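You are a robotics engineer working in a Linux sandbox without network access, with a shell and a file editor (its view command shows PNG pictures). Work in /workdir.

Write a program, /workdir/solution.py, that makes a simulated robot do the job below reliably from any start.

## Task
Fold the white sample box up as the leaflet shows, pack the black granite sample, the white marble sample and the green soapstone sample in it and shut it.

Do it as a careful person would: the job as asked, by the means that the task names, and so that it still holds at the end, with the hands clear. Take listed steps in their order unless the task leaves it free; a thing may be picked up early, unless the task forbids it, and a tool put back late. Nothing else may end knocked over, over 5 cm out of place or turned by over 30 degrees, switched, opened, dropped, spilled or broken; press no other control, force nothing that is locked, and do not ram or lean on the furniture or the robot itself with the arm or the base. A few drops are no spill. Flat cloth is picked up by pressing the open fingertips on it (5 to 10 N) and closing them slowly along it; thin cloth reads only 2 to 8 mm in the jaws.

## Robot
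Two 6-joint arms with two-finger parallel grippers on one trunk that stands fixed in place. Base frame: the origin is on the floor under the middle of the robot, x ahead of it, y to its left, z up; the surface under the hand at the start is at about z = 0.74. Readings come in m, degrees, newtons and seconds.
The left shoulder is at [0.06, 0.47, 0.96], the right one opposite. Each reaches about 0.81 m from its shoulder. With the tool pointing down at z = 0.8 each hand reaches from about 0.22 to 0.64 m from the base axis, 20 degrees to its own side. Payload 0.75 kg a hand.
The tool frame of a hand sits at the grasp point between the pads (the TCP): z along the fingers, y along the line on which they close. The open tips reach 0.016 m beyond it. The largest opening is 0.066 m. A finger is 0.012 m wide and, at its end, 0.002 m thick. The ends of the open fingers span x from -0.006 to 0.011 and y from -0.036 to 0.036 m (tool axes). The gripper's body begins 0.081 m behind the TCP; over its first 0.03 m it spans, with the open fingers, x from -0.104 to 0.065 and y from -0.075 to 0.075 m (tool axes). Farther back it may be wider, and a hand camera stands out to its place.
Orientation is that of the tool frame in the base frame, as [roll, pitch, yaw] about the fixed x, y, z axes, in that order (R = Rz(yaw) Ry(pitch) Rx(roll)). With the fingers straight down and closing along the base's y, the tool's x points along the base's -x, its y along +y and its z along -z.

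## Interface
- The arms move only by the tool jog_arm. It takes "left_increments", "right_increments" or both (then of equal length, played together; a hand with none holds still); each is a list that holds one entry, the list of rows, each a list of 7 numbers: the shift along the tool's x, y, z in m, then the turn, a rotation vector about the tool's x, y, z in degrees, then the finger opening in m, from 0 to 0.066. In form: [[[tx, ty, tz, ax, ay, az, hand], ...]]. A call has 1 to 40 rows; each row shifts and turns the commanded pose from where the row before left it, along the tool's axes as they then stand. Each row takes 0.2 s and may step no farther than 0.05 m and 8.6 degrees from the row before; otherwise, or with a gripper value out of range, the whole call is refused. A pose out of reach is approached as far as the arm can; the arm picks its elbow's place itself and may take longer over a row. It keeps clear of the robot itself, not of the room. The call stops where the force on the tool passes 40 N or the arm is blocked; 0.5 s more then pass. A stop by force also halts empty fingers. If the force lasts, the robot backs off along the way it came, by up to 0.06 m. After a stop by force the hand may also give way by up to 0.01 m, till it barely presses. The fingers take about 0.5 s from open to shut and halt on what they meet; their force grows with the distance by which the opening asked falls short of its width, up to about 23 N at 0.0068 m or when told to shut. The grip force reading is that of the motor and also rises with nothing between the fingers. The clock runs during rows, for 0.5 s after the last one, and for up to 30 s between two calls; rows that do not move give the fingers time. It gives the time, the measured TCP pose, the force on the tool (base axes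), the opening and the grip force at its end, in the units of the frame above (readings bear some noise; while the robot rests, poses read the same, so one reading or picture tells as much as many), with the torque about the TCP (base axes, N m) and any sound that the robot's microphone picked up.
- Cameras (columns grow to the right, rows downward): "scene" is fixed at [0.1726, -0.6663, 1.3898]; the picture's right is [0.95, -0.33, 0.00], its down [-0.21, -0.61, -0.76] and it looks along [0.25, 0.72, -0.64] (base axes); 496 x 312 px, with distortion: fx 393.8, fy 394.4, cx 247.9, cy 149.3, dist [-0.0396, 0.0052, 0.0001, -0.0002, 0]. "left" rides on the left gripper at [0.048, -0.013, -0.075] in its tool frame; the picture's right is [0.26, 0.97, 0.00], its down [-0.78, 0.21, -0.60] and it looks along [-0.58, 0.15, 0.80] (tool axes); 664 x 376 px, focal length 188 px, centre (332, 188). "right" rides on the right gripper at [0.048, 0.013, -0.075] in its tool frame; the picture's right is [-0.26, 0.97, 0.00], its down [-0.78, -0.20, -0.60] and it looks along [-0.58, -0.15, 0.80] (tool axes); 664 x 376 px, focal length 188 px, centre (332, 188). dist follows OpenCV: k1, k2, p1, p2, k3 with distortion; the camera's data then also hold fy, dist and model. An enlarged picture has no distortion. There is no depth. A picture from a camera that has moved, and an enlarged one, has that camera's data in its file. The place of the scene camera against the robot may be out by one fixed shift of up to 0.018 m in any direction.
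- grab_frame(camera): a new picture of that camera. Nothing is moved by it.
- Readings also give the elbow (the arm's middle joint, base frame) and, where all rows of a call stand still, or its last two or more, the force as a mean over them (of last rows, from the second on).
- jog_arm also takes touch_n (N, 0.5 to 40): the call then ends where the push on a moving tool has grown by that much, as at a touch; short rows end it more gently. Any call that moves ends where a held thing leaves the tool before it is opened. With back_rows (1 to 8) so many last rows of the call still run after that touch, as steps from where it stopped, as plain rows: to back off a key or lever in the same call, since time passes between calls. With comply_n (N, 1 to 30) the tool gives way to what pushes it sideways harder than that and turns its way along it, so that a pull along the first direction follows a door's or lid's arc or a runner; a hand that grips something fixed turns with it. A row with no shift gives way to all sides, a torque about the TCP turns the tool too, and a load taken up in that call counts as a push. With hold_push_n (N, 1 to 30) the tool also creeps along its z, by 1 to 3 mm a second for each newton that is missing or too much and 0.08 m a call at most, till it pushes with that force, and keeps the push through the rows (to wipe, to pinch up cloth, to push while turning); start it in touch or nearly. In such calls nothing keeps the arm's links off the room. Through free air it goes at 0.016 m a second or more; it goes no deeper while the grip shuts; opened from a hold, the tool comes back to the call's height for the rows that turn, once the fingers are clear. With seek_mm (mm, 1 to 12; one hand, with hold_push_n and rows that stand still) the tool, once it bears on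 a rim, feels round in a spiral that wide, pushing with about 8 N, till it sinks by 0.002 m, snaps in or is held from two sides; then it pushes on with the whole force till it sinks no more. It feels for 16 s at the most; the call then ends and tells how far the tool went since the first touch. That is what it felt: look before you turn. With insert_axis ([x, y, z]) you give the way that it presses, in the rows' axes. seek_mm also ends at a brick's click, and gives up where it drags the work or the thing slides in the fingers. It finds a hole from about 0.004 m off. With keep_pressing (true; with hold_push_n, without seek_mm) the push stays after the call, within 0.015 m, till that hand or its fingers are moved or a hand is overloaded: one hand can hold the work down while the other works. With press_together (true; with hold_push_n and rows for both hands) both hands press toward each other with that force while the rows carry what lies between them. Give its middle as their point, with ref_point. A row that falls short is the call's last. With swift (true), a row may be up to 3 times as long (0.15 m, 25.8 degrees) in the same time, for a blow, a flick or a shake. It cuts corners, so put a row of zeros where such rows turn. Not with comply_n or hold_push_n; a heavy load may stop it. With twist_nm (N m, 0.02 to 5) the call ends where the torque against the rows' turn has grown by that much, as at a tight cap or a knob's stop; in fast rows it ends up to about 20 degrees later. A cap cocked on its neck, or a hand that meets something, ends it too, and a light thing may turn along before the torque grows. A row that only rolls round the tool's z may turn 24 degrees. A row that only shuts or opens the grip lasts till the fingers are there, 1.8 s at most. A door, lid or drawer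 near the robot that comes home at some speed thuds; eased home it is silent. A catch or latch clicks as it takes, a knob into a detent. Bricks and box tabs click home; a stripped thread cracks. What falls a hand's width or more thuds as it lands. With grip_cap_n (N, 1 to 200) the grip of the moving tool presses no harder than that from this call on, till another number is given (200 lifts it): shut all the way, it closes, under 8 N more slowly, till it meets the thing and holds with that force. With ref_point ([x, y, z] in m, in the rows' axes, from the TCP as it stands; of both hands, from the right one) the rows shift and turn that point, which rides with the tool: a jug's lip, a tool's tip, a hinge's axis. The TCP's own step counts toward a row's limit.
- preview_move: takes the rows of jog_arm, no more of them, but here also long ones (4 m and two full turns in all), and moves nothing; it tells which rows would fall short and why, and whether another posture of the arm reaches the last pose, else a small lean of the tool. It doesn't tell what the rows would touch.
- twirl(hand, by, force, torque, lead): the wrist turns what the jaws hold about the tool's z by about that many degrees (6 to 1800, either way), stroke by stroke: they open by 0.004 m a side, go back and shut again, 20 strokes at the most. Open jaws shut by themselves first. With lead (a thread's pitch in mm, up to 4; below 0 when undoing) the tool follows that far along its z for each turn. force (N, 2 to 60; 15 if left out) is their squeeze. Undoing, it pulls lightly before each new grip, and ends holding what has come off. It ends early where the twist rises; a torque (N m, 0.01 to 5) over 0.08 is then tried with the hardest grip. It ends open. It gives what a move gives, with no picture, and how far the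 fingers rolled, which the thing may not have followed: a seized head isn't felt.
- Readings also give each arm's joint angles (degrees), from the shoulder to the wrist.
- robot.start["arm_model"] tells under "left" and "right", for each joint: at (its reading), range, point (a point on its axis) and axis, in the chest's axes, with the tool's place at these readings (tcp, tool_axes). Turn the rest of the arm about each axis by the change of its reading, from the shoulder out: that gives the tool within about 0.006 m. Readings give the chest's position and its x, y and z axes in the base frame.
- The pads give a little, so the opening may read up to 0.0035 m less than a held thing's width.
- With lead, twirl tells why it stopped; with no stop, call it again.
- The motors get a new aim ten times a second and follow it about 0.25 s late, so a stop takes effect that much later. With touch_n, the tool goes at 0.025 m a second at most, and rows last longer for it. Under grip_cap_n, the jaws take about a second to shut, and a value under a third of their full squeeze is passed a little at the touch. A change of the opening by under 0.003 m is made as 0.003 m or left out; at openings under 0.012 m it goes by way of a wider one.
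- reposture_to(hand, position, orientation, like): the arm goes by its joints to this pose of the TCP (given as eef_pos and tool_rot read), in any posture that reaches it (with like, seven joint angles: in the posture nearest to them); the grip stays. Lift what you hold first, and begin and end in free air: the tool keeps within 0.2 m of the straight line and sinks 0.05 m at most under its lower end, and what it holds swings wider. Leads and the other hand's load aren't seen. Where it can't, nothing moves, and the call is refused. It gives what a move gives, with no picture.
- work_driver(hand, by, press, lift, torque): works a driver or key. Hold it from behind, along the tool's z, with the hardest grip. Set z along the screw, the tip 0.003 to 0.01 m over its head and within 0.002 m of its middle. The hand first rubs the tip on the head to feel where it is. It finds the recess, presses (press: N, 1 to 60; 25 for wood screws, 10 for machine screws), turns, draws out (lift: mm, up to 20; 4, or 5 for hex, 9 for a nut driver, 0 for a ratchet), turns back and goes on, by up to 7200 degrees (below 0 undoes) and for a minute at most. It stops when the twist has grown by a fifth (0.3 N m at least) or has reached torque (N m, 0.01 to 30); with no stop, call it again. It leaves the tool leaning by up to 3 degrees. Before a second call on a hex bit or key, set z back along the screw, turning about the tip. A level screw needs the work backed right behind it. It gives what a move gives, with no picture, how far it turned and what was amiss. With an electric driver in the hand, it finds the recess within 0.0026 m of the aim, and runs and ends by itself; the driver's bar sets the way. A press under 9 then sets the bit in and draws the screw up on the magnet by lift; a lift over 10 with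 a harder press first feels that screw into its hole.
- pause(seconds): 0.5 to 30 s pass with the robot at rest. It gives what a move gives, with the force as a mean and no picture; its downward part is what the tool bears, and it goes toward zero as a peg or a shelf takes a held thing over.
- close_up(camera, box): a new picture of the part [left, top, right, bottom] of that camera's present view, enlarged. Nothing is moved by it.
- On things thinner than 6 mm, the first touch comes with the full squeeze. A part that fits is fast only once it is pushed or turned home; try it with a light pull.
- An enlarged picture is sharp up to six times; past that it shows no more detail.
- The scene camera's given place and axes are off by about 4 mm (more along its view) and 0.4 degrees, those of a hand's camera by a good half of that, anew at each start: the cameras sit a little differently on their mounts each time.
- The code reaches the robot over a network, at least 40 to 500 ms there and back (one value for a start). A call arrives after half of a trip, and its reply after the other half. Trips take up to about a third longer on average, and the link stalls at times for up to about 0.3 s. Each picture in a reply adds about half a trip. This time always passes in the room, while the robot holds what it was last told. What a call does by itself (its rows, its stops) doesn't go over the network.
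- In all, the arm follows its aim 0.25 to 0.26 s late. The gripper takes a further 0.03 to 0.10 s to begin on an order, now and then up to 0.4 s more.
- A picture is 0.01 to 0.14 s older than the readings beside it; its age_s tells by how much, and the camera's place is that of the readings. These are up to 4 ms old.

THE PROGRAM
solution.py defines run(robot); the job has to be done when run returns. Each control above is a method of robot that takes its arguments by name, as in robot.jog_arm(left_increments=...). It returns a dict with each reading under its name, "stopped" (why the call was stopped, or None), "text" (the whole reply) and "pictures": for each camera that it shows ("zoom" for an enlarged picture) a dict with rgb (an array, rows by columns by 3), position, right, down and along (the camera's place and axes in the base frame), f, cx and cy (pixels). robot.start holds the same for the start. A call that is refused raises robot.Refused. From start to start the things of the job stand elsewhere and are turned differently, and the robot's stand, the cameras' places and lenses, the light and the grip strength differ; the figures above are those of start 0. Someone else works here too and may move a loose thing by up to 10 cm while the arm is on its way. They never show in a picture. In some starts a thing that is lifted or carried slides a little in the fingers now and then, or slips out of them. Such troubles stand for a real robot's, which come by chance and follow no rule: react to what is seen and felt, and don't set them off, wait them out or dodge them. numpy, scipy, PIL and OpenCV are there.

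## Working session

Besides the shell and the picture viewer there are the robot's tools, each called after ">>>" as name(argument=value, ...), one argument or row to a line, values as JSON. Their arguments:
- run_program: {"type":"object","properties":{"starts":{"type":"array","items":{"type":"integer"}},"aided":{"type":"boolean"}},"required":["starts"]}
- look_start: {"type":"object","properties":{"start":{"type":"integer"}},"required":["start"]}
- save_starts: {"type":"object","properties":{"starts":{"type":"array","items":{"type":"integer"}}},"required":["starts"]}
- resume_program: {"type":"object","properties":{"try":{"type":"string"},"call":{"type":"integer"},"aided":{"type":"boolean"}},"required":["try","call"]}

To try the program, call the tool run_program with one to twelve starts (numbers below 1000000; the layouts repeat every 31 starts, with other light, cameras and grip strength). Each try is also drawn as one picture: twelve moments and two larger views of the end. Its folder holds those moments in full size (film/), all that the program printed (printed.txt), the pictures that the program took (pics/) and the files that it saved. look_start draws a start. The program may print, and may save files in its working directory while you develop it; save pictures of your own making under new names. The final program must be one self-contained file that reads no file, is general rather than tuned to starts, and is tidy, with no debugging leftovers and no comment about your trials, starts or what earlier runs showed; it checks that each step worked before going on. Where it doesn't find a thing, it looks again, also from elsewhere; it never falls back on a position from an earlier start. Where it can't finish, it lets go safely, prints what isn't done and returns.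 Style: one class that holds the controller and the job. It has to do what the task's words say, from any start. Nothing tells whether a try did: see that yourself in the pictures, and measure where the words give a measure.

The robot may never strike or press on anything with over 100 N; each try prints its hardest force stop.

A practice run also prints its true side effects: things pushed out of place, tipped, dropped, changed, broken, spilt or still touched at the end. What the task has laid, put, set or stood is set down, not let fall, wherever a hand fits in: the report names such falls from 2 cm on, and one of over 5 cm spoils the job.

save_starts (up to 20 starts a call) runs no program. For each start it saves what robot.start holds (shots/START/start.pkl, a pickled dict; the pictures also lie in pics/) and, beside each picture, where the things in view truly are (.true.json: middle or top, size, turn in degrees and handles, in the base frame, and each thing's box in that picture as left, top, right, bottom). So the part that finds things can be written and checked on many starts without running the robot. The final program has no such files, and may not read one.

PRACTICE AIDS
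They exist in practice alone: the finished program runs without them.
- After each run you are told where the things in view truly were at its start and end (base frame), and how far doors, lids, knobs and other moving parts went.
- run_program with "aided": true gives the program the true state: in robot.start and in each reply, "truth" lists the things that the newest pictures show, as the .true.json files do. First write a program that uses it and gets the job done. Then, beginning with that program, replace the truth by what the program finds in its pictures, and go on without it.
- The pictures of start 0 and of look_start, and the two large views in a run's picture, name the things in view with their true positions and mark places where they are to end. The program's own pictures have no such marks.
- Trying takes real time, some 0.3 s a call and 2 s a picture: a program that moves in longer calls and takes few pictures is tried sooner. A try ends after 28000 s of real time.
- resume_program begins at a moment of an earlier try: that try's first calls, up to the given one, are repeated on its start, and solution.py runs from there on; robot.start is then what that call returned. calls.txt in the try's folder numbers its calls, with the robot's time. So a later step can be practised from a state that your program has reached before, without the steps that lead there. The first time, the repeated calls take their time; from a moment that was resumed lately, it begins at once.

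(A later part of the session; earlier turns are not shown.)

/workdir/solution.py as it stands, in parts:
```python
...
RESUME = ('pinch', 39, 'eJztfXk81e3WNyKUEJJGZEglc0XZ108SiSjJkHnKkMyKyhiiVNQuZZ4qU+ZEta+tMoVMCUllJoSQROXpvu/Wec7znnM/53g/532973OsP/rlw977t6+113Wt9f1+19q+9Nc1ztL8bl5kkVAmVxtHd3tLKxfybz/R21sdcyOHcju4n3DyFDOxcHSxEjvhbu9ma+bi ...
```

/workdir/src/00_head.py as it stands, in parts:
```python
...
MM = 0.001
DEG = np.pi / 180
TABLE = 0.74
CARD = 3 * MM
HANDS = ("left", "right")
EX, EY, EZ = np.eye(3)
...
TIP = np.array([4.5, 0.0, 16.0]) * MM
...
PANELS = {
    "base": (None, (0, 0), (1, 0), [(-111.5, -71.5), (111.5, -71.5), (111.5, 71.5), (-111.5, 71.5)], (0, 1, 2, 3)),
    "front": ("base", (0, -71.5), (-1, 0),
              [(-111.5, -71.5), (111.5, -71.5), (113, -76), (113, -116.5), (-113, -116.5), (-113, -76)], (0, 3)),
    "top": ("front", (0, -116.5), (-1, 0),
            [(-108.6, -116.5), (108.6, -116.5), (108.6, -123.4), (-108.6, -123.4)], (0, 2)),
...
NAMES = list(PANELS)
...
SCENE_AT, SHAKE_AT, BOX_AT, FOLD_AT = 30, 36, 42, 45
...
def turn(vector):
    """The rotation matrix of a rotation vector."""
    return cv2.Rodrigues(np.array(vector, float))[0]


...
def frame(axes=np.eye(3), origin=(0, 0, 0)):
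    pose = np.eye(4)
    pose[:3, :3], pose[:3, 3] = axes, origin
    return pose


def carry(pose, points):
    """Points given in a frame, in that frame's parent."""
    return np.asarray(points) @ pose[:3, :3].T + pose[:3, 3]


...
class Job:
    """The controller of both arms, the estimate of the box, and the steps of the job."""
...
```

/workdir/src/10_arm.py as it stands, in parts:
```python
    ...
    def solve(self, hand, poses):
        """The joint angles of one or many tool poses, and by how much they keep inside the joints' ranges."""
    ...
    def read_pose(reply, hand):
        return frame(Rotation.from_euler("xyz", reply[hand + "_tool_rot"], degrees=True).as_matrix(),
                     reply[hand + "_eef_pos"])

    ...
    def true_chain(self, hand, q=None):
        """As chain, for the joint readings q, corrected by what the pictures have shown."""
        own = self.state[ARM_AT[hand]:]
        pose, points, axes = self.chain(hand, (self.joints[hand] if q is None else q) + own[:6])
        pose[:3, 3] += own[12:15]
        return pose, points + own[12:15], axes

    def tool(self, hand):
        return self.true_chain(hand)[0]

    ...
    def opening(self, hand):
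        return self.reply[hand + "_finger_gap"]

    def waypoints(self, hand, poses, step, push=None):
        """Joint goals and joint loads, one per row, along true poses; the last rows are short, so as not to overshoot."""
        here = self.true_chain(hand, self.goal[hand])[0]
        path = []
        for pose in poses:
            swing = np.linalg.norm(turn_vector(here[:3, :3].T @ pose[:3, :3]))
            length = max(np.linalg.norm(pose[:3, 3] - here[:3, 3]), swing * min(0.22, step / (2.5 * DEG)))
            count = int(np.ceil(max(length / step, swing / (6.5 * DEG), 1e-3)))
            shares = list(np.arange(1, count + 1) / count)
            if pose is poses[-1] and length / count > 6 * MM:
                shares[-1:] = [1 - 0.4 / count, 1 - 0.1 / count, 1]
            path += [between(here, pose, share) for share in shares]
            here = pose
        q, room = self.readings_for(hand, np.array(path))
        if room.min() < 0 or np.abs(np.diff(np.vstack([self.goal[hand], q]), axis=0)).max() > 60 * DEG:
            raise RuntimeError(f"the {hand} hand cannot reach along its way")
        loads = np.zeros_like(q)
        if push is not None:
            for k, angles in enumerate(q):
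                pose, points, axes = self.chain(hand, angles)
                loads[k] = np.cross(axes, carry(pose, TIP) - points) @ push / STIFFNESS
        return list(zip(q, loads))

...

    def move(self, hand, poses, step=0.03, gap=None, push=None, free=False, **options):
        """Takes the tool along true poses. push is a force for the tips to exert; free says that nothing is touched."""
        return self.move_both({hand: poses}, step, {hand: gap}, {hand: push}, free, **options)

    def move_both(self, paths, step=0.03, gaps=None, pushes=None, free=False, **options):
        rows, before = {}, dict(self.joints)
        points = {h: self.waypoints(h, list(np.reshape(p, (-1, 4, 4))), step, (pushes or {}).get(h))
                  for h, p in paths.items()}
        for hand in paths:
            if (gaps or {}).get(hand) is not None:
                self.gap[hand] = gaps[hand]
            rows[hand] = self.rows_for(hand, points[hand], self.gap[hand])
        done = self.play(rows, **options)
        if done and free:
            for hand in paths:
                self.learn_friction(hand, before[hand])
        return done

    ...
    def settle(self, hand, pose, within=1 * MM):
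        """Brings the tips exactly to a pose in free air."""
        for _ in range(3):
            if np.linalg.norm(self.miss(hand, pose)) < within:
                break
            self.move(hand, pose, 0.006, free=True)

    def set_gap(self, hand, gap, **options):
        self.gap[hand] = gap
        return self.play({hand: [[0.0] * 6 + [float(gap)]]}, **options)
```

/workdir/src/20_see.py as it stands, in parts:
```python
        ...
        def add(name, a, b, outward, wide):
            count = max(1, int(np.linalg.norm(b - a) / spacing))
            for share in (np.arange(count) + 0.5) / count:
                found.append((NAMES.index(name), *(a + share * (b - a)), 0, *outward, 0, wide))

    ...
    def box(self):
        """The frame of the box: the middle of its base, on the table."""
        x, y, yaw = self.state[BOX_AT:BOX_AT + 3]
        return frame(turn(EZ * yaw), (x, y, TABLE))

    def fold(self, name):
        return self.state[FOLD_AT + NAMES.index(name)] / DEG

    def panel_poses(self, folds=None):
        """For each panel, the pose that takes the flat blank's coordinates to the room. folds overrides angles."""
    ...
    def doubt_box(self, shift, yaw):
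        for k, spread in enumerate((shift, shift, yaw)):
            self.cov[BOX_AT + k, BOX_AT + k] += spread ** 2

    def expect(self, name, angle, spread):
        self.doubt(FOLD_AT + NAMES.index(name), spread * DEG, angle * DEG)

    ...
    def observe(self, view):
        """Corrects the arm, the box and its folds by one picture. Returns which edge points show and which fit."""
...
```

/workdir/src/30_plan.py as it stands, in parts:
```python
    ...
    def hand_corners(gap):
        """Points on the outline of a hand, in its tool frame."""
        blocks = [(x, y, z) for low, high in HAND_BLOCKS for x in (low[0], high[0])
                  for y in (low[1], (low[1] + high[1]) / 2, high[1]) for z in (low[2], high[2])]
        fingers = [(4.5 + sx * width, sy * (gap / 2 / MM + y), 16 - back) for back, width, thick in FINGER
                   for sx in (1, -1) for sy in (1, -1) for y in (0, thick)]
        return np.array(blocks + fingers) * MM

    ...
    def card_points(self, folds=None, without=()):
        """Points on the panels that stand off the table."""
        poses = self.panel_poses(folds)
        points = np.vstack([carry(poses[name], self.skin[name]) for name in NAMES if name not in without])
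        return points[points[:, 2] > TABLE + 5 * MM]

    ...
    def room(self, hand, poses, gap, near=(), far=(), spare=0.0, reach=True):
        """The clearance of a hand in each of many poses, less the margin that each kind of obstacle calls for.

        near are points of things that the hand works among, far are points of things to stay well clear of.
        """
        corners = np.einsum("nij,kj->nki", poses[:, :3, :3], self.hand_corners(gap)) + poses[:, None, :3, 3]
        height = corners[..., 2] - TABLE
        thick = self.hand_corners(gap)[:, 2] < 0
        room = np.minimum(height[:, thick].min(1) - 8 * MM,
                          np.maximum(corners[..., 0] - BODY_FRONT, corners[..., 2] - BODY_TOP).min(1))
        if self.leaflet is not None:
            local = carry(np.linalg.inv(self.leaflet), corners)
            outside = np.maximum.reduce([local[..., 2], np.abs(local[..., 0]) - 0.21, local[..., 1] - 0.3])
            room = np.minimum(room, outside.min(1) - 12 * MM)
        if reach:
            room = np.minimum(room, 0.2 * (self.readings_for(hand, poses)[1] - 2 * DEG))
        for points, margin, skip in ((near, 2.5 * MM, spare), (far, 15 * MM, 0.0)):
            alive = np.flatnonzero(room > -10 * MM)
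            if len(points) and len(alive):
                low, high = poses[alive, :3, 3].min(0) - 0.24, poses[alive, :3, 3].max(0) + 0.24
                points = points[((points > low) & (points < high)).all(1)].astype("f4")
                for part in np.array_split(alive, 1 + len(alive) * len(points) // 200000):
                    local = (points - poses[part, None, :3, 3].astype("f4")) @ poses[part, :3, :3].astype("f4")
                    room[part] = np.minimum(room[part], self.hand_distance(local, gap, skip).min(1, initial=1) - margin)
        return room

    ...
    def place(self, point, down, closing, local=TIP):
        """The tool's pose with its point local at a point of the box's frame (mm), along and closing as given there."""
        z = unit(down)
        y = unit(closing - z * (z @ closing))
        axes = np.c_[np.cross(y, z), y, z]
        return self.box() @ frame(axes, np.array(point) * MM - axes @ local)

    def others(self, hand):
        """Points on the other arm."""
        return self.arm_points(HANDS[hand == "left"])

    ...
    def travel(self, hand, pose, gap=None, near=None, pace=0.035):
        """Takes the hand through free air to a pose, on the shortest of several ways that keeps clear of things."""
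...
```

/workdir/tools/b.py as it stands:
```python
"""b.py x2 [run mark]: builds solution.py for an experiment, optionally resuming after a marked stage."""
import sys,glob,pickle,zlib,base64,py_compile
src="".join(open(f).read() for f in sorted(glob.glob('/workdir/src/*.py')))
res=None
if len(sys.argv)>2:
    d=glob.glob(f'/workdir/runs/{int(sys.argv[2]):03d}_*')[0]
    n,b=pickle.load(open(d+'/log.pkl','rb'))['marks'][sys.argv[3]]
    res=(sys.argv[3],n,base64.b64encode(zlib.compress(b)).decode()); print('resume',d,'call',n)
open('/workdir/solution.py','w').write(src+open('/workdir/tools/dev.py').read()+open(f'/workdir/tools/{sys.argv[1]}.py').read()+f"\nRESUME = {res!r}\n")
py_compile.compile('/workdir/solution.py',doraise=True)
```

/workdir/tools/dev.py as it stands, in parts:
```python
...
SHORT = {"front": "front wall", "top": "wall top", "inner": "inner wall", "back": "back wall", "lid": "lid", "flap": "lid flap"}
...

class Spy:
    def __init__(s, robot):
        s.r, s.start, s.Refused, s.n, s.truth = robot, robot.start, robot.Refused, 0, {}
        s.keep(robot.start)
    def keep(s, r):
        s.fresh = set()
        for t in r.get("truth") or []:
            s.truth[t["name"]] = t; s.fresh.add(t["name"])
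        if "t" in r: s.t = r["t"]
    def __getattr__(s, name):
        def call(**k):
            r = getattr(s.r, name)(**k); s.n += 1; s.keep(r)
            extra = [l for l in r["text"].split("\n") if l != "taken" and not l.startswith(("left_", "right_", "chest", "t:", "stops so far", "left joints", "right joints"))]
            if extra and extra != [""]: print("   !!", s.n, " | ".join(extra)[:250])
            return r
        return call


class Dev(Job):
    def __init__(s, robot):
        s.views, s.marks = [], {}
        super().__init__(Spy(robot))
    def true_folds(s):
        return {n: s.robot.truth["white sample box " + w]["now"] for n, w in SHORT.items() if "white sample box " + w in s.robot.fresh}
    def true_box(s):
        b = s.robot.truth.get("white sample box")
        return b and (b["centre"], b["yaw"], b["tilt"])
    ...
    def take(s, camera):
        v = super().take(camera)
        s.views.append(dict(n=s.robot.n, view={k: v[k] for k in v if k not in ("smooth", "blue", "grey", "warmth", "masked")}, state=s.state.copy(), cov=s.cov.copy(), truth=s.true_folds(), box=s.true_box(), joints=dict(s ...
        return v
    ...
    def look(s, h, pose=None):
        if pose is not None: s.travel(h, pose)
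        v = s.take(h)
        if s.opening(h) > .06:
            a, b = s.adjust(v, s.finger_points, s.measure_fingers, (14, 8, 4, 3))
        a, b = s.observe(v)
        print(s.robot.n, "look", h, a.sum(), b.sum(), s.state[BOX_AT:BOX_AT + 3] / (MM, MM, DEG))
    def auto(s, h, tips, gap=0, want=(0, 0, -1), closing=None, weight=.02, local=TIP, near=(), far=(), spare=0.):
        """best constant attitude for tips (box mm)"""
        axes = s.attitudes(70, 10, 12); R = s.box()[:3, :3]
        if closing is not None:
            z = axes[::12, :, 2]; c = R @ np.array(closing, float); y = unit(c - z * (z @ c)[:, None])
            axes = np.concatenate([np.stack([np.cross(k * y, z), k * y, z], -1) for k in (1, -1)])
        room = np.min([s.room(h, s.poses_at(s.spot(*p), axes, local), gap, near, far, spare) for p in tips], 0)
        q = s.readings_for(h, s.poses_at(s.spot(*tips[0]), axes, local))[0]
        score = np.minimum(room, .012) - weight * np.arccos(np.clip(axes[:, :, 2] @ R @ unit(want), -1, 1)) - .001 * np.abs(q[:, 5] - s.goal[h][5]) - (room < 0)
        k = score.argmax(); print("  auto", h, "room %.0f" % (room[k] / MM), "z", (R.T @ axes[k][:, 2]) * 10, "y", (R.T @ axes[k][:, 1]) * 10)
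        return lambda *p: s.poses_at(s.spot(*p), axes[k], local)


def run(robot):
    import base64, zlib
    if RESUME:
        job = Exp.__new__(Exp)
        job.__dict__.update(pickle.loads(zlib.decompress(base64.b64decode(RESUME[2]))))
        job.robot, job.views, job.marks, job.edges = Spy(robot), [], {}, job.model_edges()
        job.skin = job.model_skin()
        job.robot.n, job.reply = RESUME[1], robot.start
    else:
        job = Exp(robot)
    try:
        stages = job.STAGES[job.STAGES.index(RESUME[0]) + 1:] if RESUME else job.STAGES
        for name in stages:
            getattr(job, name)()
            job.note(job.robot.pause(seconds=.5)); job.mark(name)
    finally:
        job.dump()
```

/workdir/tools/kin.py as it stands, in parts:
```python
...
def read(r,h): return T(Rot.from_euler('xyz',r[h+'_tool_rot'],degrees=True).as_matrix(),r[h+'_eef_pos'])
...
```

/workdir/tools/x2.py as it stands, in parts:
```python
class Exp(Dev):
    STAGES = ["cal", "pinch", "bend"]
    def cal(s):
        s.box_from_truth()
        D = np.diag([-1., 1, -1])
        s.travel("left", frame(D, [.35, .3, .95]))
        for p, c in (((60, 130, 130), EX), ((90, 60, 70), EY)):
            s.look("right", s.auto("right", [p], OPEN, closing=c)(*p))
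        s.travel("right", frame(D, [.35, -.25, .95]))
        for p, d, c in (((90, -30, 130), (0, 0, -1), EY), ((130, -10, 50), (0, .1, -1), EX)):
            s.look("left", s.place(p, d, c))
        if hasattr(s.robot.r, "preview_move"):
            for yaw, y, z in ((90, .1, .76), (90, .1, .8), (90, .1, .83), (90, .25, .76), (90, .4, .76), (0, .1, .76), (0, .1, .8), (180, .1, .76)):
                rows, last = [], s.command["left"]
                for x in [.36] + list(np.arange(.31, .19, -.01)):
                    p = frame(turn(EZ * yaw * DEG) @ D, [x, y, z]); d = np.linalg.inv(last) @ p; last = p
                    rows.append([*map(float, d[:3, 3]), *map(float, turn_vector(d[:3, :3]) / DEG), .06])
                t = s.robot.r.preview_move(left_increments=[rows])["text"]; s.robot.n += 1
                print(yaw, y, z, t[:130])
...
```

```bash
cd /workdir
cat > tools/r1.py <<'E'
import sys,pickle,runpy,glob,numpy as np
ns={}; exec("".join(open(f).read() for f in sorted(glob.glob('/workdir/src/*.py'))),ns); globals().update(ns)
class R: start=pickle.load(open('/workdir/shots/18/start.pkl','rb'))
j=Job(R)
def best(sgn,x0,L,ys,bmax):
    out={}
    for h in HANDS:
        b_=None
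        for lam in sorted(range(-50,51,5),key=abs):
            P=[]
            for y in ys:
                for flip in (1,-1):
                    for b in (-3,bmax/2,bmax):
                        c=np.array([sgn*np.cos(b*DEG),0,np.sin(b*DEG)]); d=np.array([sgn*np.sin(b*DEG),0,-np.cos(b*DEG)])*np.cos(lam*DEG)+EY*np.sin(lam*DEG)
                        P.append(j.place((sgn*x0,y,3),d,c*flip,TIP-flip*EY*.028))
            r=j.room(h,np.array(P),.06).reshape(-1,3).min(1)
            if r.max()>.004: b_=lam;break
        out[h]=b_
    return out
for yaw in (150,165,180,195,210):
  for y in (-.03,.03,.09,.15):
    row=[]
    for x in (.34,.37,.40,.43,.46):
        j.state[BOX_AT:BOX_AT+3]=x,y,yaw*DEG
        a=best(1,98,45,(-45,0,45),40); b=best(-1,98,45,(-45,0,45),40)
        f=lambda o:"/".join("  ." if v is None else "%3d"%v for v in o.values())
        row.append(f(a)+" "+f(b))
    print(yaw,"%5.2f"%y," | ".join(row))
E
python3 tools/r1.py
```

```text
150 -0.03   ./  .   ./  . |   ./  .   ./  . |   ./  .   ./  . |   ./  .   ./  . |   ./  .   ./  .
150  0.03   ./  .   ./  . |   ./  .   ./  . |   ./  .   ./  . |   ./  .   ./  . |   ./  .   ./  .
150  0.09   ./  .   ./  . |   ./  .   ./  . |   ./  .   ./  . |   ./  .   ./  . |   ./  .   ./  .
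150  0.15   ./  .   ./  . |   ./  .   ./  . |   ./  .   ./  . |   ./  .   ./  . |   ./  .   ./  .
165 -0.03   ./  .   ./  . |   ./  .   ./  . |   ./  .   ./  . |   ./  .   ./  . |   ./  .   ./  .
165  0.03   ./  .   ./  . |   ./  .   ./  . |   ./  .   ./  . |   ./  .   ./  . |   ./  .   ./  .
165  0.09   ./  .   ./  . |   ./  .   ./  . |   ./  .   ./  . |   ./  .   ./  . |   ./  .   ./  .
165  0.15   ./  .   ./  . |   ./  .   ./  . |   ./  .   ./  . |   ./  .   ./  . |   ./  .   ./  .
180 -0.03   ./  .   ./  . |   ./  .   ./  . |   ./  .   ./  . |   ./  .   ./  . |   ./  .   ./  .
180  0.03   ./  .   ./  . |   ./  .   ./  . |   ./  .   ./  . |   ./  .   ./  . |   ./  .   ./  .
180  0.09   ./  .   ./  . |   ./  .   ./  . |   ./  .   ./  . |   ./  .   ./  . |   ./  .   ./  .
180  0.15   ./  .   ./  . |   ./  .   ./  . |   ./  .   ./  . |   ./  .   ./  . |   ./  .   ./  .
195 -0.03   ./  .   ./  . |   ./  .   ./  . |   ./  .   ./  . |   ./  .   ./  . |   ./  .   ./  .
195  0.03   ./  .   ./  . |   ./  .   ./  . |   ./  .   ./  . |   ./  .   ./  . |   ./  .   ./  .
195  0.09   ./  .   ./  . |   ./  .   ./  . |   ./  .   ./  . |   ./  .   ./  . |   ./  .   ./  .
195  0.15   ./  .   ./  . |   ./  .   ./  . |   ./  .   ./  . |   ./  .   ./  . |   ./  .   ./  .
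210 -0.03   ./  .   ./  . |   ./  .   ./  . |   ./  .   ./  . |   ./  .   ./  . |   ./  .   ./  .
210  0.03   ./  .   ./  . |   ./  .   ./  . |   ./  .   ./  . |   ./  .   ./  . |   ./  .   ./  .
210  0.09   ./  .   ./  . |   ./  .   ./  . |   ./  .   ./  . |   ./  .   ./  . |   ./  .   ./  .
210  0.15   ./  .   ./  . |   ./  .   ./  . |   ./  .   ./  . |   ./  .   ./  . |   ./  .   ./  .
```

```bash
cd /workdir; python3 - <<'E'
s=open('src/30_plan.py').read()
s=s.replace('''        corners = np.einsum("nij,kj->nki", poses[:, :3, :3], self.hand_corners(gap)) + poses[:, None, :3, 3]
        height = corners[..., 2] - TABLE
        thick = self.hand_corners(gap)[:, 2] < 0
        room = np.minimum(height[:, thick].min(1) - 8 * MM,
''','''        corners = self.hand_corners(gap)
        corners = corners[corners[:, 2] < -0.02] @ poses[:, :3, :3].transpose(0, 2, 1) + poses[:, None, :3, 3]
        room = np.minimum(corners[..., 2].min(1) - TABLE - 8 * MM,
''')
open('src/30_plan.py','w').write(s)
E
python3 tools/r1.py
```

```text
150 -0.03   ./  .   ./  0 |   5/ -5   ./  0 |  15/  0   ./  0 |   ./  0   ./  0 |   ./  0   ./ -5
150  0.03   ./  .   ./  0 |   0/  .   ./  0 |   0/-10   ./  0 |   0/ -5   ./-10 |  20/-10   ./-15
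150  0.09   ./  .   ./ -5 |   0/  .   ./-10 |   0/  .   ./-15 |   0/-15   ./-20 |   0/-20   ./  .
150  0.15   ./  .   0/-15 |   0/  .  -5/-20 |   0/  .   ./  . |   0/  .   ./  . |   0/  .   ./  .
165 -0.03   ./  .   ./  0 |   ./  .   ./  0 |   5/  0   ./  0 |  15/  0   ./ -5 |   ./  0   ./-15
165  0.03   ./  .   ./  0 |   ./  .   ./ -5 |   0/  .   ./-10 |   0/ -5   ./-20 |   5/-10   ./  .
165  0.09   ./  .   0/-10 |   ./  .   0/-20 |   0/  .   ./  . |   0/-20   ./  . |   0/-20   ./  .
165  0.15   ./  .   0/  . |   ./  .   0/  . |   0/  .   0/  . |   0/  .   ./  . |   0/  .   ./  .
180 -0.03   ./  .  10/  0 |   ./  .  20/ -5 |   0/  0   ./-15 |   5/  0   ./  . |  15/  0   ./  .
180  0.03   ./  .   0/-10 |   ./  .   5/-20 |   0/  0  15/  . |   0/ -5   ./  . |   0/-15   ./  .
180  0.09   ./  .   0/  . |   ./  .   0/  . |   0/-15   0/  . |   0/-20  10/  . |   0/  .   ./  .
180  0.15   ./  .   0/  . |   ./  .   0/  . |   0/  .   0/  . |   0/  .   0/  . |   0/  .   ./  .
195 -0.03   ./  .   0/  . |   ./  .   5/  . |   ./  0  10/  . |   5/  0  20/  . |  10/ -5   ./  .
195  0.03   ./  .   0/  . |   ./  .   0/  . |   0/ -5   0/  . |   0/-15   5/  . |   0/  .  15/  .
195  0.09   ./  .   0/  . |   ./  .   0/  . |   0/  .   0/  . |   0/  .   0/  . |   0/  .   5/  .
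195  0.15   ./  .   0/  . |   ./  .   0/  . |   0/  .   0/  . |   0/  .   0/  . |   0/  .   0/  .
210 -0.03   ./  .   0/  . |   ./  0   0/  . |  10/  0   0/  . |   5/  0  10/  . |  10/-20  15/  .
210  0.03   ./  .   0/  . |   5/ -5   0/  . |   0/-15   0/  . |   0/  .   0/  . |   0/  .   5/  .
210  0.09   ./  .   0/  . |   0/  .   0/  . |   0/  .   0/  . |   0/  .   0/  . |   0/  .   0/  .
210  0.15   ./  .   0/  . |   0/  .   0/  . |   0/  .   0/  . |   0/  .   0/  . |   0/  .   0/  .
```

```bash
cd /workdir; cat > src/40_fold.py <<'E'
    # ---------------------------------------------------------------- folding with one hand

    def crease(self, name, along=0.0):
        """A frame on a panel's crease, fixed to its parent: x across the crease toward the panel, z off the inner face."""
        parent, pivot, axis = PANELS[name][:3]
        axis = np.r_[axis, 0.0]
        origin = np.r_[np.array(pivot) * MM, CARD / 2] + along * axis
        return self.panel_poses()[parent] @ frame(np.c_[np.cross(EZ, axis), -axis, EZ], origin)

    @staticmethod
    def straddle(crease, inside, roll, lean, flip, gap):
        """The pose of a hand with one fingertip on the parent panel, so far inside a crease, and the other across it.

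        The hand is rolled over the parent panel and leans along the crease, by these angles in degrees.
        """
        axes = turn(-EY * roll * DEG) @ turn(EX * lean * DEG) @ np.c_[flip * EY, flip * EX, -EZ]
        corner = TIP + EX * 4.5 * MM * np.clip(-axes[2, 0] * 8, -1, 1) - EY * flip * gap / 2
        return crease @ frame(axes, np.array([-inside, 0, CARD / 2]) - axes @ corner)

    def ratchet(self, hand, name, width, along, leans, flip, most, goal):
        """Folds a panel up from the table by pinching it edge to crease and rolling the hand, stroke by stroke."""
        def pose(roll, gap, lift=0.0):
            result = self.straddle(self.crease(name, along), inside, roll, np.interp(roll, (0, most), leans), flip, gap)
            result[2, 3] += lift
            return result

        inside, gap = 12 * MM, width + 17 * MM
        self.travel(hand, pose(-2.5, gap, 25 * MM), gap)
        self.doubt_box(1 * MM, 0.3 * DEG)
        self.observe(self.take(hand))
        self.move(hand, pose(-2.5, gap, 4 * MM), 0.01, free=True)
        self.settle(hand, pose(-2.5, gap, 4 * MM))
        for stroke in range(6):
            press = -EZ * (20 if stroke == 0 else 14)
            self.move(hand, pose(-2.5 if stroke == 0 else 0, gap), 0.004, push=press)
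            self.set_gap(hand, 0.0, grip_cap_n=16)
            gap = self.opening(hand)
            if gap < 6 * MM:
                break
            self.move(hand, [pose(roll, gap) for roll in np.linspace(0, most, 6)], 0.005, push=press)
            if self.opening(hand) < 6 * MM:
                break
            held = self.opening(hand)
            self.move(hand, pose(most, gap + 5 * MM), 0.005, gap + 5 * MM, push=-6 * EZ)
            gap += 5 * MM
            self.move(hand, [pose(roll, gap) for roll in np.linspace(most, 0, 4)], 0.008, push=-6 * EZ)
        inside, gap = 2 * MM, CARD
        self.set_gap(hand, 0.0, grip_cap_n=23)
        self.move(hand, [pose(roll, gap) for roll in np.linspace(0, goal - 90, 5)], 0.005, push=-4 * EZ)
        self.move(hand, [pose(roll, gap) for roll in np.linspace(goal - 90, 0, 3)], 0.008, push=-2 * EZ)
        self.set_gap(hand, 0.03)
        self.move(hand, pose(0, gap, 60 * MM), 0.015)

E
python3 - <<'E'
s=open('tools/dev.py').read()
a=s.index('class Spy'); b=s.index('class Dev')
s=s[:a]+'''LOG = open("log.txt", "w")
def log(*a): print(*a, file=LOG, flush=True)


class Spy:
    def __init__(s, robot):
        s.r, s.start, s.Refused, s.n, s.truth, s.job, s.last = robot, robot.start, robot.Refused, 0, {}, None, {}
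        s.keep(robot.start)
    def keep(s, r):
        s.fresh = set()
        for t in r.get("truth") or []:
            s.truth[t["name"]] = t; s.fresh.add(t["name"])
        if "t" in r: s.t = r["t"]
    def __getattr__(s, name):
        def call(**k):
            r = getattr(s.r, name)(**k); s.n += 1; s.keep(r)
            import sys
            f, who = sys._getframe(1), []
            while f and len(who) < 2:
                if f.f_code.co_name not in ("play", "move_both", "take", "run", "<module>", "<dictcomp>", "<listcomp>"): who.append((f.f_code.co_name, f.f_lineno))
                f = f.f_back
            o = f"{s.n} t{s.t:.0f} " + (f"{who[1][0]}:{who[1][1]} {who[0][0]}" if len(who) > 1 else "")
            j = s.job
            for h in HANDS:
                if h + "_increments" in k and j is not None:
                    back = np.linalg.inv(j.box()); q = j.solve(h, j.read_pose(r, h))[0]
                    tip = carry(back @ j.true_chain(h, q)[0], TIP); want = carry(back @ j.true_chain(h, j.goal[h])[0], TIP)
                    fm = lambda v: ",".join("%.0f" % x for x in v)
                    o += f" {h[0].upper()} tip {fm(tip / MM)} miss {fm((tip - want) / MM)} F {fm(back[:3, :3] @ r[h + '_wrist_force'])} g{r[h + '_finger_gap'] / MM:.1f}"
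            if "camera" in k: o += " " + k["camera"]
            now = {n: s.truth["white sample box " + w]["now"] for n, w in SHORT.items() if "white sample box " + w in s.fresh}
            o += "".join(f" {n}={v:.0f}" for n, v in now.items() if abs(v - s.last.get(n, 0)) > .8)
            s.last.update({n: v for n, v in now.items() if abs(v - s.last.get(n, 0)) > .8})
            b = s.truth.get("white sample box")
            if b and (b["centre"][:2], b["yaw"], b["tilt"]) != s.last.get("box"):
                s.last["box"] = (b["centre"][:2], b["yaw"], b["tilt"]); o += f" box {b['centre'][0] * 1e3:.0f},{b['centre'][1] * 1e3:.0f},{b['yaw'] % 360:.0f}" + (f" tilt{b['tilt']}" if b["tilt"] else "")
            extra = [l for l in r["text"].split("\\n") if l and l != "taken" and not l.startswith(("left_", "right_", "chest", "t:", "stops so far", "left joints", "right joints"))]
            log(o, ("!! " + " | ".join(extra)[:200]) if extra else "")
            return r
        return call


'''+s[b:]
s=s.replace("        super().__init__(Spy(robot))\n","        super().__init__(Spy(robot)); s.robot.job = s\n").replace("job.robot.n, job.reply = RESUME[1], robot.start","job.robot.n, job.reply, job.robot.job = RESUME[1], robot.start, job")
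s=s.replace('''        print(s.robot.n, "look", h, a.sum(), b.sum(), s.state[BOX_AT:BOX_AT + 3] / (MM, MM, DEG))
''','''    def observe(s, v):
        a, b = super().observe(v)
        log("   seen", a.sum(), b.sum(), s.state[BOX_AT:BOX_AT + 3] / (MM, MM, DEG), {n: round(s.fold(n)) for n in NAMES if abs(s.fold(n)) > 2})
        return a, b
''').replace('print("  auto"','log("  auto"')
open('tools/dev.py','w').write(s)
s=open('tools/x2.py').read()
a=s.index('        if hasattr(s.robot.r'); 
s=s[:a].replace('["cal", "pinch", "bend"]','["cal", "side", "shift"]')+'''    def pick(s, h, name, width, most):
        best = None
        for along in (0, -.03, .03, -.05, .05):
            for flip in (1, -1):
                for l0 in range(-40, 41, 10):
                    for l1 in {l0, int(np.clip(l0, -15, 15))}:
                        P = np.array([s.straddle(s.crease(name, along), .012, r, np.interp(r, (0, most), (l0, l1)), flip, .06) for r in (-2.5, most / 2, most)])
                        r = s.room(h, P, .06, s.card_points(without=[name]), s.others(h)).min()
                        sc = min(r, .008) - 1e-4 * abs(l0) - .01 * abs(along)
                        if best is None or sc > best[0]: best = sc, r, along, (l0, l1), flip
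        log("pick", best); return best[2:]
    def side(s):
        along, leans, flip = s.pick("left", "sideR", .045, 36)
        s.ratchet("left", "sideR", .045, along, (leans[0] + 15 * 0, leans[1]), flip, 36, 120)
        s.expect("sideR", 88, 8); s.doubt_box(.005, 2 * DEG); s.look("left")
    def shift(s):
        Q = s.auto("left", [(111.5, -10, 22)], closing=EX, gap=.03)
        s.travel("left", Q(111.5, -10, 60), .03); s.move("left", Q(111.5, -10, 22), .01, free=True); s.set_gap("left", 0, grip_cap_n=15)
        held = np.linalg.inv(s.box()) @ s.tool("left")
        s.state[BOX_AT:BOX_AT + 3] = .385, .05, 195 * DEG
        s.move("left", s.box() @ held, .008); s.set_gap("left", .03); s.move("left", frame(np.eye(3), .08 * EZ) @ s.box() @ held, .02)
        s.doubt_box(.008, 3 * DEG); s.look("left")
'''
open('tools/x2.py','w').write(s)
E
python3 tools/b.py x2; python3 tools/fake.py 26 2>&1 | tail -3; grep -E "pick|auto" /tmp/log.txt; python3 tools/b.py x2 16 cal
```

```text
MARK cal 12
MARK side 24
MARK shift 32
  auto right room 92 z [  0.   0. -10.] y [10. -0.  0.]
  auto right room 53 z [  0.   0. -10.] y [ 0. 10.  0.]
pick (0.0077, np.float64(0.009987435530064126), 0.03, (0, 0), 1)
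  auto left room 54 z [  0.   0. -10.] y [10. -0.  0.]
resume /workdir/runs/016_start26 call 20
```

```bash
cd /workdir; sed -i 's/(leans\[0\] + 15 \* 0, leans\[1\])/(25, 15)/' tools/x2.py; python3 tools/b.py x2 16 cal
```

```text
resume /workdir/runs/016_start26 call 20
```

>>> resume_program(
  try="016_start26",
  call=20,
  aided=true,
)

```text
start 26: the program ran to its end; ended at 83 s after 24 calls; force stops 0; side effects: none; picture: runs/019_start26/film.png
truly, at the start (base frame, m): white sample box middle [0.445, 0.015, 0.741], turned 162.0 degrees; black granite sample middle [0.326, 0.271, 0.749], turned -24.0 degrees; white sample box inside top [0.444, 0.013, 0.743], turned 162.0 degrees; white marble sample middle [0.517, 0.353, 0.749], turned 175.0 degrees; green soapstone sample middle [0.361, -0.307, 0.749], turned -71.0 degrees; white sample box right front ear middle [0.348, 0.149, 0.741], turned to -0.0 degrees (shut 90.0, open 0.0); white sample box right back ear middle [0.288, -0.032, 0.741], turned to 0.0 degrees (shut 90.0, open 0.0); white sample box back wall middle [0.415, -0.075, 0.741], turned to -0.0 degrees (shut 90.0, open 0.0); white sample box right lid wing middle [0.268, -0.122, 0.741], turned to 0.0 degrees (shut 90.0, open 0.0); white sample box lid middle [0.387, -0.159, 0.741], turned to -0.0 degrees (shut 90.0, open 0.0); white sample box inner wall middle [0.491, 0.153, 0.741], turned to 0.0 degrees (shut 90.0, open 0.0); white sample box wall top middle [0.483, 0.129, 0.741], turned to -0.0 degrees (shut 90.0, open 0.0); white sample box front wall middle [0.475, 0.104, 0.741], turned to -0.0 degrees (shut 90.0, open 0.0); white sample box right side middle [0.317, 0.057, 0.741], turned to 0.0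 degrees (shut 90.0, open 0.0); white sample box lid flap middle [0.36, -0.239, 0.741], turned to 0.0 degrees (shut 90.0, open 0.0); white sample box left lid wing middle [0.503, -0.201, 0.741], turned to 0.0 degrees (shut 90.0, open 0.0)
truly, at the end (base frame, m): white sample box middle [0.45, 0.012, 0.742], turned 161.0 degrees; white sample box inside top [0.449, 0.01, 0.743], turned 161.0 degrees; white marble sample middle [0.517, 0.353, 0.749], turned 175.0 degrees; green soapstone sample middle [0.36, -0.308, 0.749], turned -72.0 degrees; white sample box right side middle [0.323, 0.054, 0.742], turned to 0.0 degrees (shut 90.0, open 0.0); white sample box right back ear middle [0.293, -0.035, 0.742], turned to 0.0 degrees (shut 90.0, open 0.0); white sample box right front ear middle [0.354, 0.146, 0.742], turned to 0.5 degrees (shut 90.0, open 0.0); white sample box right lid wing middle [0.273, -0.125, 0.742], turned to 0.1 degrees (shut 90.0, open 0.0); white sample box lid flap middle [0.365, -0.242, 0.742], turned to -0.0 degrees (shut 90.0, open 0.0); white sample box back wall middle [0.42, -0.078, 0.742], turned to -0.0 degrees (shut 90.0, open 0.0); white sample box lid middle [0.392, -0.162, 0.742], turned to 0.0 degrees (shut 90.0, open 0.0); white sample box front wall middle [0.48, 0.101, 0.742], turned to 0.0 degrees (shut 90.0, open 0.0); white sample box wall top middle [0.488, 0.125, 0.742], turned to -0.0 degrees (shut 90.0, open 0.0); white sample box left lid wing middle [0.508, -0.204, 0.742], turned to -0.0 degrees (shut 90.0, open 0.0); white sample box inner wall middle [0.496, 0.15, 0.742], turned to -0.0 degrees (shut 90.0, open 0.0); white sample box left back ear middle [0.547, -0.12, 0.742], turned to 0.0 degrees (shut 90.0,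 open 0.0)
truly, parts that move: white sample box right front ear turns from 90 (shut) to 0 (open) degrees: -0 at the start, -0 to 0.5 on the way, 0.5 at the end; white sample box right back ear turns from 90 (shut) to 0 (open) degrees: 0 at the start, 0 to 0 on the way, 0 at the end; white sample box back wall turns from 90 (shut) to 0 (open) degrees: -0 at the start, -0 to -0 on the way, -0 at the end; white sample box right lid wing turns from 90 (shut) to 0 (open) degrees: 0 at the start, 0 to 0.1 on the way, 0.1 at the end; white sample box lid turns from 90 (shut) to 0 (open) degrees: -0 at the start, -0 to -0 on the way, 0 at the end; white sample box inner wall turns from 90 (shut) to 0 (open) degrees: 0 at the start, 0 to 0 on the way, -0 at the end; white sample box wall top turns from 90 (shut) to 0 (open) degrees: -0 at the start, -0 to -0 on the way, -0 at the end; white sample box front wall turns from 90 (shut) to 0 (open) degrees: -0 at the start, -0 to -0 on the way, 0 at the end
MARK side 36
MARK shift 44
```

```bash
cd /workdir; cat $(ls -d runs/* | tail -1)/log.txt
```

```text
pick (0.0075, np.float64(0.01619275998144088), 0.05, (0, 0), 1)
21 t38 ratchet:752 travel L tip 129,-47,27 miss -1,-1,-2 F -8,4,-5 g61.9 box 445,15,162 
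22 t38 side:924 ratchet left 
   seen 104 101 [447.2  13.9 161.1] {}
23 t40 ratchet:755 move L tip 128,-46,11 miss -2,-1,3 F 5,-1,4 g61.9 
24 t42 settle:299 move L tip 130,-47,9 miss -1,-1,1 F 1,-0,2 g61.9 
25 t42 settle:299 move L tip 131,-47,9 miss 0,-1,1 F 7,-3,3 g61.9 
26 t43 settle:299 move L tip 129,-45,9 miss -1,1,2 F 4,-1,3 g61.9 
27 t44 ratchet:759 move L tip 131,-48,5 miss 0,-2,2 F -0,3,25 g61.9 
28 t48 ratchet:760 set_gap L tip 138,-46,5 miss 7,-1,1 F 7,-3,33 g42.9 box 442,17,162 
29 t52 ratchet:764 move L tip 110,-47,5 miss -6,-2,-12 F 6,3,18 g0.0 box 449,14,161 
30 t53 ratchet:772 set_gap L tip 110,-47,5 miss -6,-2,-12 F 6,3,18 g0.0 
31 t60 ratchet:773 move L tip 108,-46,6 miss -2,-0,1 F 10,-4,10 g0.0 box 451,11,161 
32 t64 ratchet:774 move L tip 109,-47,7 miss -2,-1,2 F -6,-0,0 g0.0 
33 t65 ratchet:775 set_gap L tip 109,-46,7 miss -2,-0,2 F -4,2,-0 g29.9 box 450,11,161 
34 t67 ratchet:776 move L tip 113,-45,62 miss 2,1,-3 F 0,-0,-5 g29.9 box 450,12,161 
35 t67 side:925 look left 
   seen 52 52 [451.8  10.  161.2] {'sideR': 88}
36 t69 _run_module_as_main:203 _run_code 
  auto left room 54 z [  0.   0. -10.] y [10.  0.  0.]
37 t71 shift:928 travel L tip 115,-9,58 miss 3,1,-2 F 8,-7,1 g29.9 
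38 t73 shift:928 move L tip 109,-10,24 miss -2,-0,2 F 0,1,3 g29.9 
39 t75 shift:928 set_gap L tip 110,-11,21 miss -1,-1,-1 F -1,1,1 g0.0 
40 t79 shift:931 move L tip 109,-11,18 miss -2,-0,-3 F -3,11,-5 g0.0 
41 t80 shift:931 set_gap L tip 109,-11,18 miss -1,-0,-3 F -2,9,-4 g29.9 
42 t82 shift:931 move L tip 111,-13,96 miss 1,-2,-5 F -1,-0,-5 g29.9 
43 t82 shift:932 look left 
   seen 169 9 [386.6  33.  187.5] {'sideR': 85}
44 t83 _run_module_as_main:203 _run_code 
```

```bash
cd /workdir; python3 - <<'E'
s=open('src/10_arm.py').read()
s=s.replace("def waypoints(self, hand, poses, step, push=None):","def waypoints(self, hand, poses, step, push=None, at=TIP):").replace("np.cross(axes, carry(pose, TIP) - points)","np.cross(axes, carry(pose, at) - points)")
s=s.replace("def move(self, hand, poses, step=0.03, gap=None, push=None, free=False, **options):","def move(self, hand, poses, step=0.03, gap=None, push=None, free=False, at=TIP, **options):")
s=s.replace("{hand: push}, free, **options)","{hand: push}, free, at, **options)").replace("pushes=None, free=False, **options):","pushes=None, free=False, at=TIP, **options):").replace("(pushes or {}).get(h))","(pushes or {}).get(h), at)")
open('src/10_arm.py','w').write(s)
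s=open('src/40_fold.py').read()
a=s.index('    def ratchet')
s=s[:a]+'''    def tip_heights(self, hand, flip):
        """How high the lowest points of the inner and the outer fingertip are, by the estimate."""
        ends = [[TIP + EX * x + EY * side * flip * self.opening(hand) / 2 for x in (-4.5 * MM, 4.5 * MM)]
                for side in (-1, 1)]
        return carry(self.tool(hand), ends)[..., 2].min(1) - TABLE

    def ratchet(self, hand, name, width, along, leans, flip, most, goal):
        """Folds a panel up from the table by pinching it edge to crease and rolling the hand, stroke by stroke."""
        def pose(roll, gap, lift=0.0):
            result = self.straddle(self.crease(name, along), inside, roll, np.interp(roll, (0, most), leans), flip, gap)
            result[2, 3] += lift
            return result

        def lean_on(rolls, gap, force, finger=-1, **options):
            self.move(hand, [pose(roll, gap) for roll in rolls], 0.007, push=-force * EZ,
                      at=TIP + EY * finger * flip * gap / 2, **options)
            log("      tips", self.tip_heights(hand, flip) / MM, self.reply[hand + "_grip_force"], self.crease(name)[:3, :3].T @ self.reply[hand + "_moment"] * 10)

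        inside, gap = 12 * MM, width + 17 * MM
        self.travel(hand, pose(-6, gap, 25 * MM), gap)
        self.doubt_box(1 * MM, 0.3 * DEG)
        self.observe(self.take(hand))
        self.move(hand, pose(-6, gap, 7 * MM), 0.01, free=True)
        self.settle(hand, pose(-6, gap, 7 * MM), 1.5 * MM)
        lean_on([-7], gap, 6, 1)
        table = self.tip_heights(hand, flip)[1]
        lean_on([0], gap, 8)
        step = self.tip_heights(hand, flip)[0] - table
        roll = -(step - 0.4 * MM) / gap / DEG
        for _ in range(3):
            lean_on([roll], gap, 20)
            hover = step + np.diff(self.tip_heights(hand, flip))[0]
            if 0.1 * MM < hover < 0.9 * MM:
                break
            roll -= (hover - 0.5 * MM) / gap / DEG
        self.set_gap(hand, gap - 11 * MM, grip_cap_n=9)
        gap = self.opening(hand)
        lean_on([roll + 4], gap, 22)
        self.set_gap(hand, gap - 8 * MM, grip_cap_n=15)
        lean_on(np.linspace(roll + 4, most, 5), gap, 22)
        for stroke in range(6):
            gap = self.opening(hand) + 12 * MM
            self.gap[hand] = gap
            lean_on([most], gap, 6)
            lean_on(np.linspace(most, 0, 4), gap, 8)
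            self.set_gap(hand, 0.0, grip_cap_n=12)
            gap = self.opening(hand)
            if gap < 6 * MM:
                break
            lean_on(np.linspace(0, most, 5), gap, 16)
            if self.opening(hand) < 6 * MM:
                break
        inside, gap = 2 * MM, CARD
        self.set_gap(hand, 0.0, grip_cap_n=23)
        lean_on(np.linspace(0, goal - 90, 4), gap, 4)
        lean_on(np.linspace(goal - 90, 0, 3), gap, 2)
        self.set_gap(hand, 0.03)
        self.move(hand, pose(0, gap, 60 * MM), 0.015)

'''
open('src/40_fold.py','w').write(s)
E
python3 tools/b.py x2; python3 tools/fake.py 26 2>&1 | tail -1;  python3 tools/b.py x2 16 cal
```

```text
MARK shift 42
resume /workdir/runs/016_start26 call 20
```

>>> resume_program(
  try="016_start26",
  call=20,
  aided=true,
)

```text
start 26: the program ran to its end; ended at 173 s after 49 calls; force stops 3, the hardest at 43 N; side effects: none; picture: runs/020_start26/film.png
truly, at the start (base frame, m): white sample box middle [0.445, 0.015, 0.741], turned 162.0 degrees; black granite sample middle [0.326, 0.271, 0.749], turned -24.0 degrees; white sample box inside top [0.444, 0.013, 0.743], turned 162.0 degrees; white marble sample middle [0.517, 0.353, 0.749], turned 175.0 degrees; green soapstone sample middle [0.361, -0.307, 0.749], turned -71.0 degrees; white sample box right front ear middle [0.348, 0.149, 0.741], turned to -0.0 degrees (shut 90.0, open 0.0); white sample box right back ear middle [0.288, -0.032, 0.741], turned to 0.0 degrees (shut 90.0, open 0.0); white sample box back wall middle [0.415, -0.075, 0.741], turned to -0.0 degrees (shut 90.0, open 0.0); white sample box right lid wing middle [0.268, -0.122, 0.741], turned to 0.0 degrees (shut 90.0,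 open 0.0); white sample box lid middle [0.387, -0.159, 0.741], turned to -0.0 degrees (shut 90.0, open 0.0); white sample box inner wall middle [0.491, 0.153, 0.741], turned to 0.0 degrees (shut 90.0, open 0.0); white sample box wall top middle [0.483, 0.129, 0.741], turned to -0.0 degrees (shut 90.0, open 0.0); white sample box front wall middle [0.475, 0.104, 0.741], turned to -0.0 degrees (shut 90.0, open 0.0); white sample box right side middle [0.317, 0.057, 0.741], turned to 0.0 degrees (shut 90.0, open 0.0); white sample box lid flap middle [0.36, -0.239, 0.741], turned to 0.0 degrees (shut 90.0, open 0.0); white sample box left lid wing middle [0.503, -0.201, 0.741], turned to 0.0 degrees (shut 90.0, open 0.0)
truly, at the end (base frame, m): white sample box middle [0.396, 0.036, 0.742], turned -172.0 degrees; white sample box inside top [0.397, 0.034, 0.743], turned -172.0 degrees; white marble sample middle [0.517, 0.353, 0.749], turned 175.0 degrees; green soapstone sample middle [0.36, -0.311, 0.749], turned -75.0 degrees; white sample box right side middle [0.271, 0.017, 0.759], turned to 49.3 degrees (shut 90.0, open 0.0); white sample box right front ear middle [0.259, 0.113, 0.76], turned to 3.0 degrees (shut 90.0, open 0.0); white sample box right back ear middle [0.285, -0.075, 0.758], turned to -0.0 degrees (shut 90.0, open 0.0); white sample box front wall middle [0.383, 0.129, 0.742], turned to 0.6 degrees (shut 90.0, open 0.0); white sample box wall top middle [0.379, 0.154, 0.742], turned to -0.1 degrees (shut 90.0, open 0.0); white sample box back wall middle [0.41, -0.058, 0.742], turned to -0.0 degrees (shut 90.0, open 0.0); white sample box inner wall middle [0.375, 0.179, 0.742], turned to 0.3 degrees (shut 90.0, open 0.0); white sample box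 lid flap middle [0.435, -0.23, 0.741], turned to 0.0 degrees (shut 90.0, open 0.0); white sample box right lid wing middle [0.3, -0.166, 0.742], turned to 0.1 degrees (shut 90.0, open 0.0); white sample box lid middle [0.423, -0.146, 0.742], turned to 0.0 degrees (shut 90.0, open 0.0); white sample box left side middle [0.529, 0.055, 0.742], turned to 0.0 degrees (shut 90.0, open 0.0); white sample box left front ear middle [0.515, 0.151, 0.742], turned to 1.1 degrees (shut 90.0, open 0.0)
truly, parts that move: white sample box right front ear turns from 90 (shut) to 0 (open) degrees: -0 at the start, -0 to 14.6 on the way, 3 at the end; white sample box right back ear turns from 90 (shut) to 0 (open) degrees: 0 at the start, 0 to 0 on the way, -0 at the end; white sample box back wall turns from 90 (shut) to 0 (open) degrees: -0 at the start, -2 to 0.3 on the way, -0 at the end; white sample box right lid wing turns from 90 (shut) to 0 (open) degrees: 0 at the start, 0 to 0.1 on the way, 0.1 at the end; white sample box lid turns from 90 (shut) to 0 (open) degrees: -0 at the start, -1.1 to 0.1 on the way, 0 at the end; white sample box inner wall turns from 90 (shut) to 0 (open) degrees: 0 at the start, 0 to 0.7 on the way, 0.3 at the end; white sample box wall top turns from 90 (shut) to 0 (open) degrees: -0 at the start, -0.1 to 0.4 on the way, -0.1 at the end; white sample box front wall turns from 90 (shut) to 0 (open) degrees: -0 at the start, -1.3 to 1.8 on the way, 0.6 at the end
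MARK side 61
MARK shift 69
```

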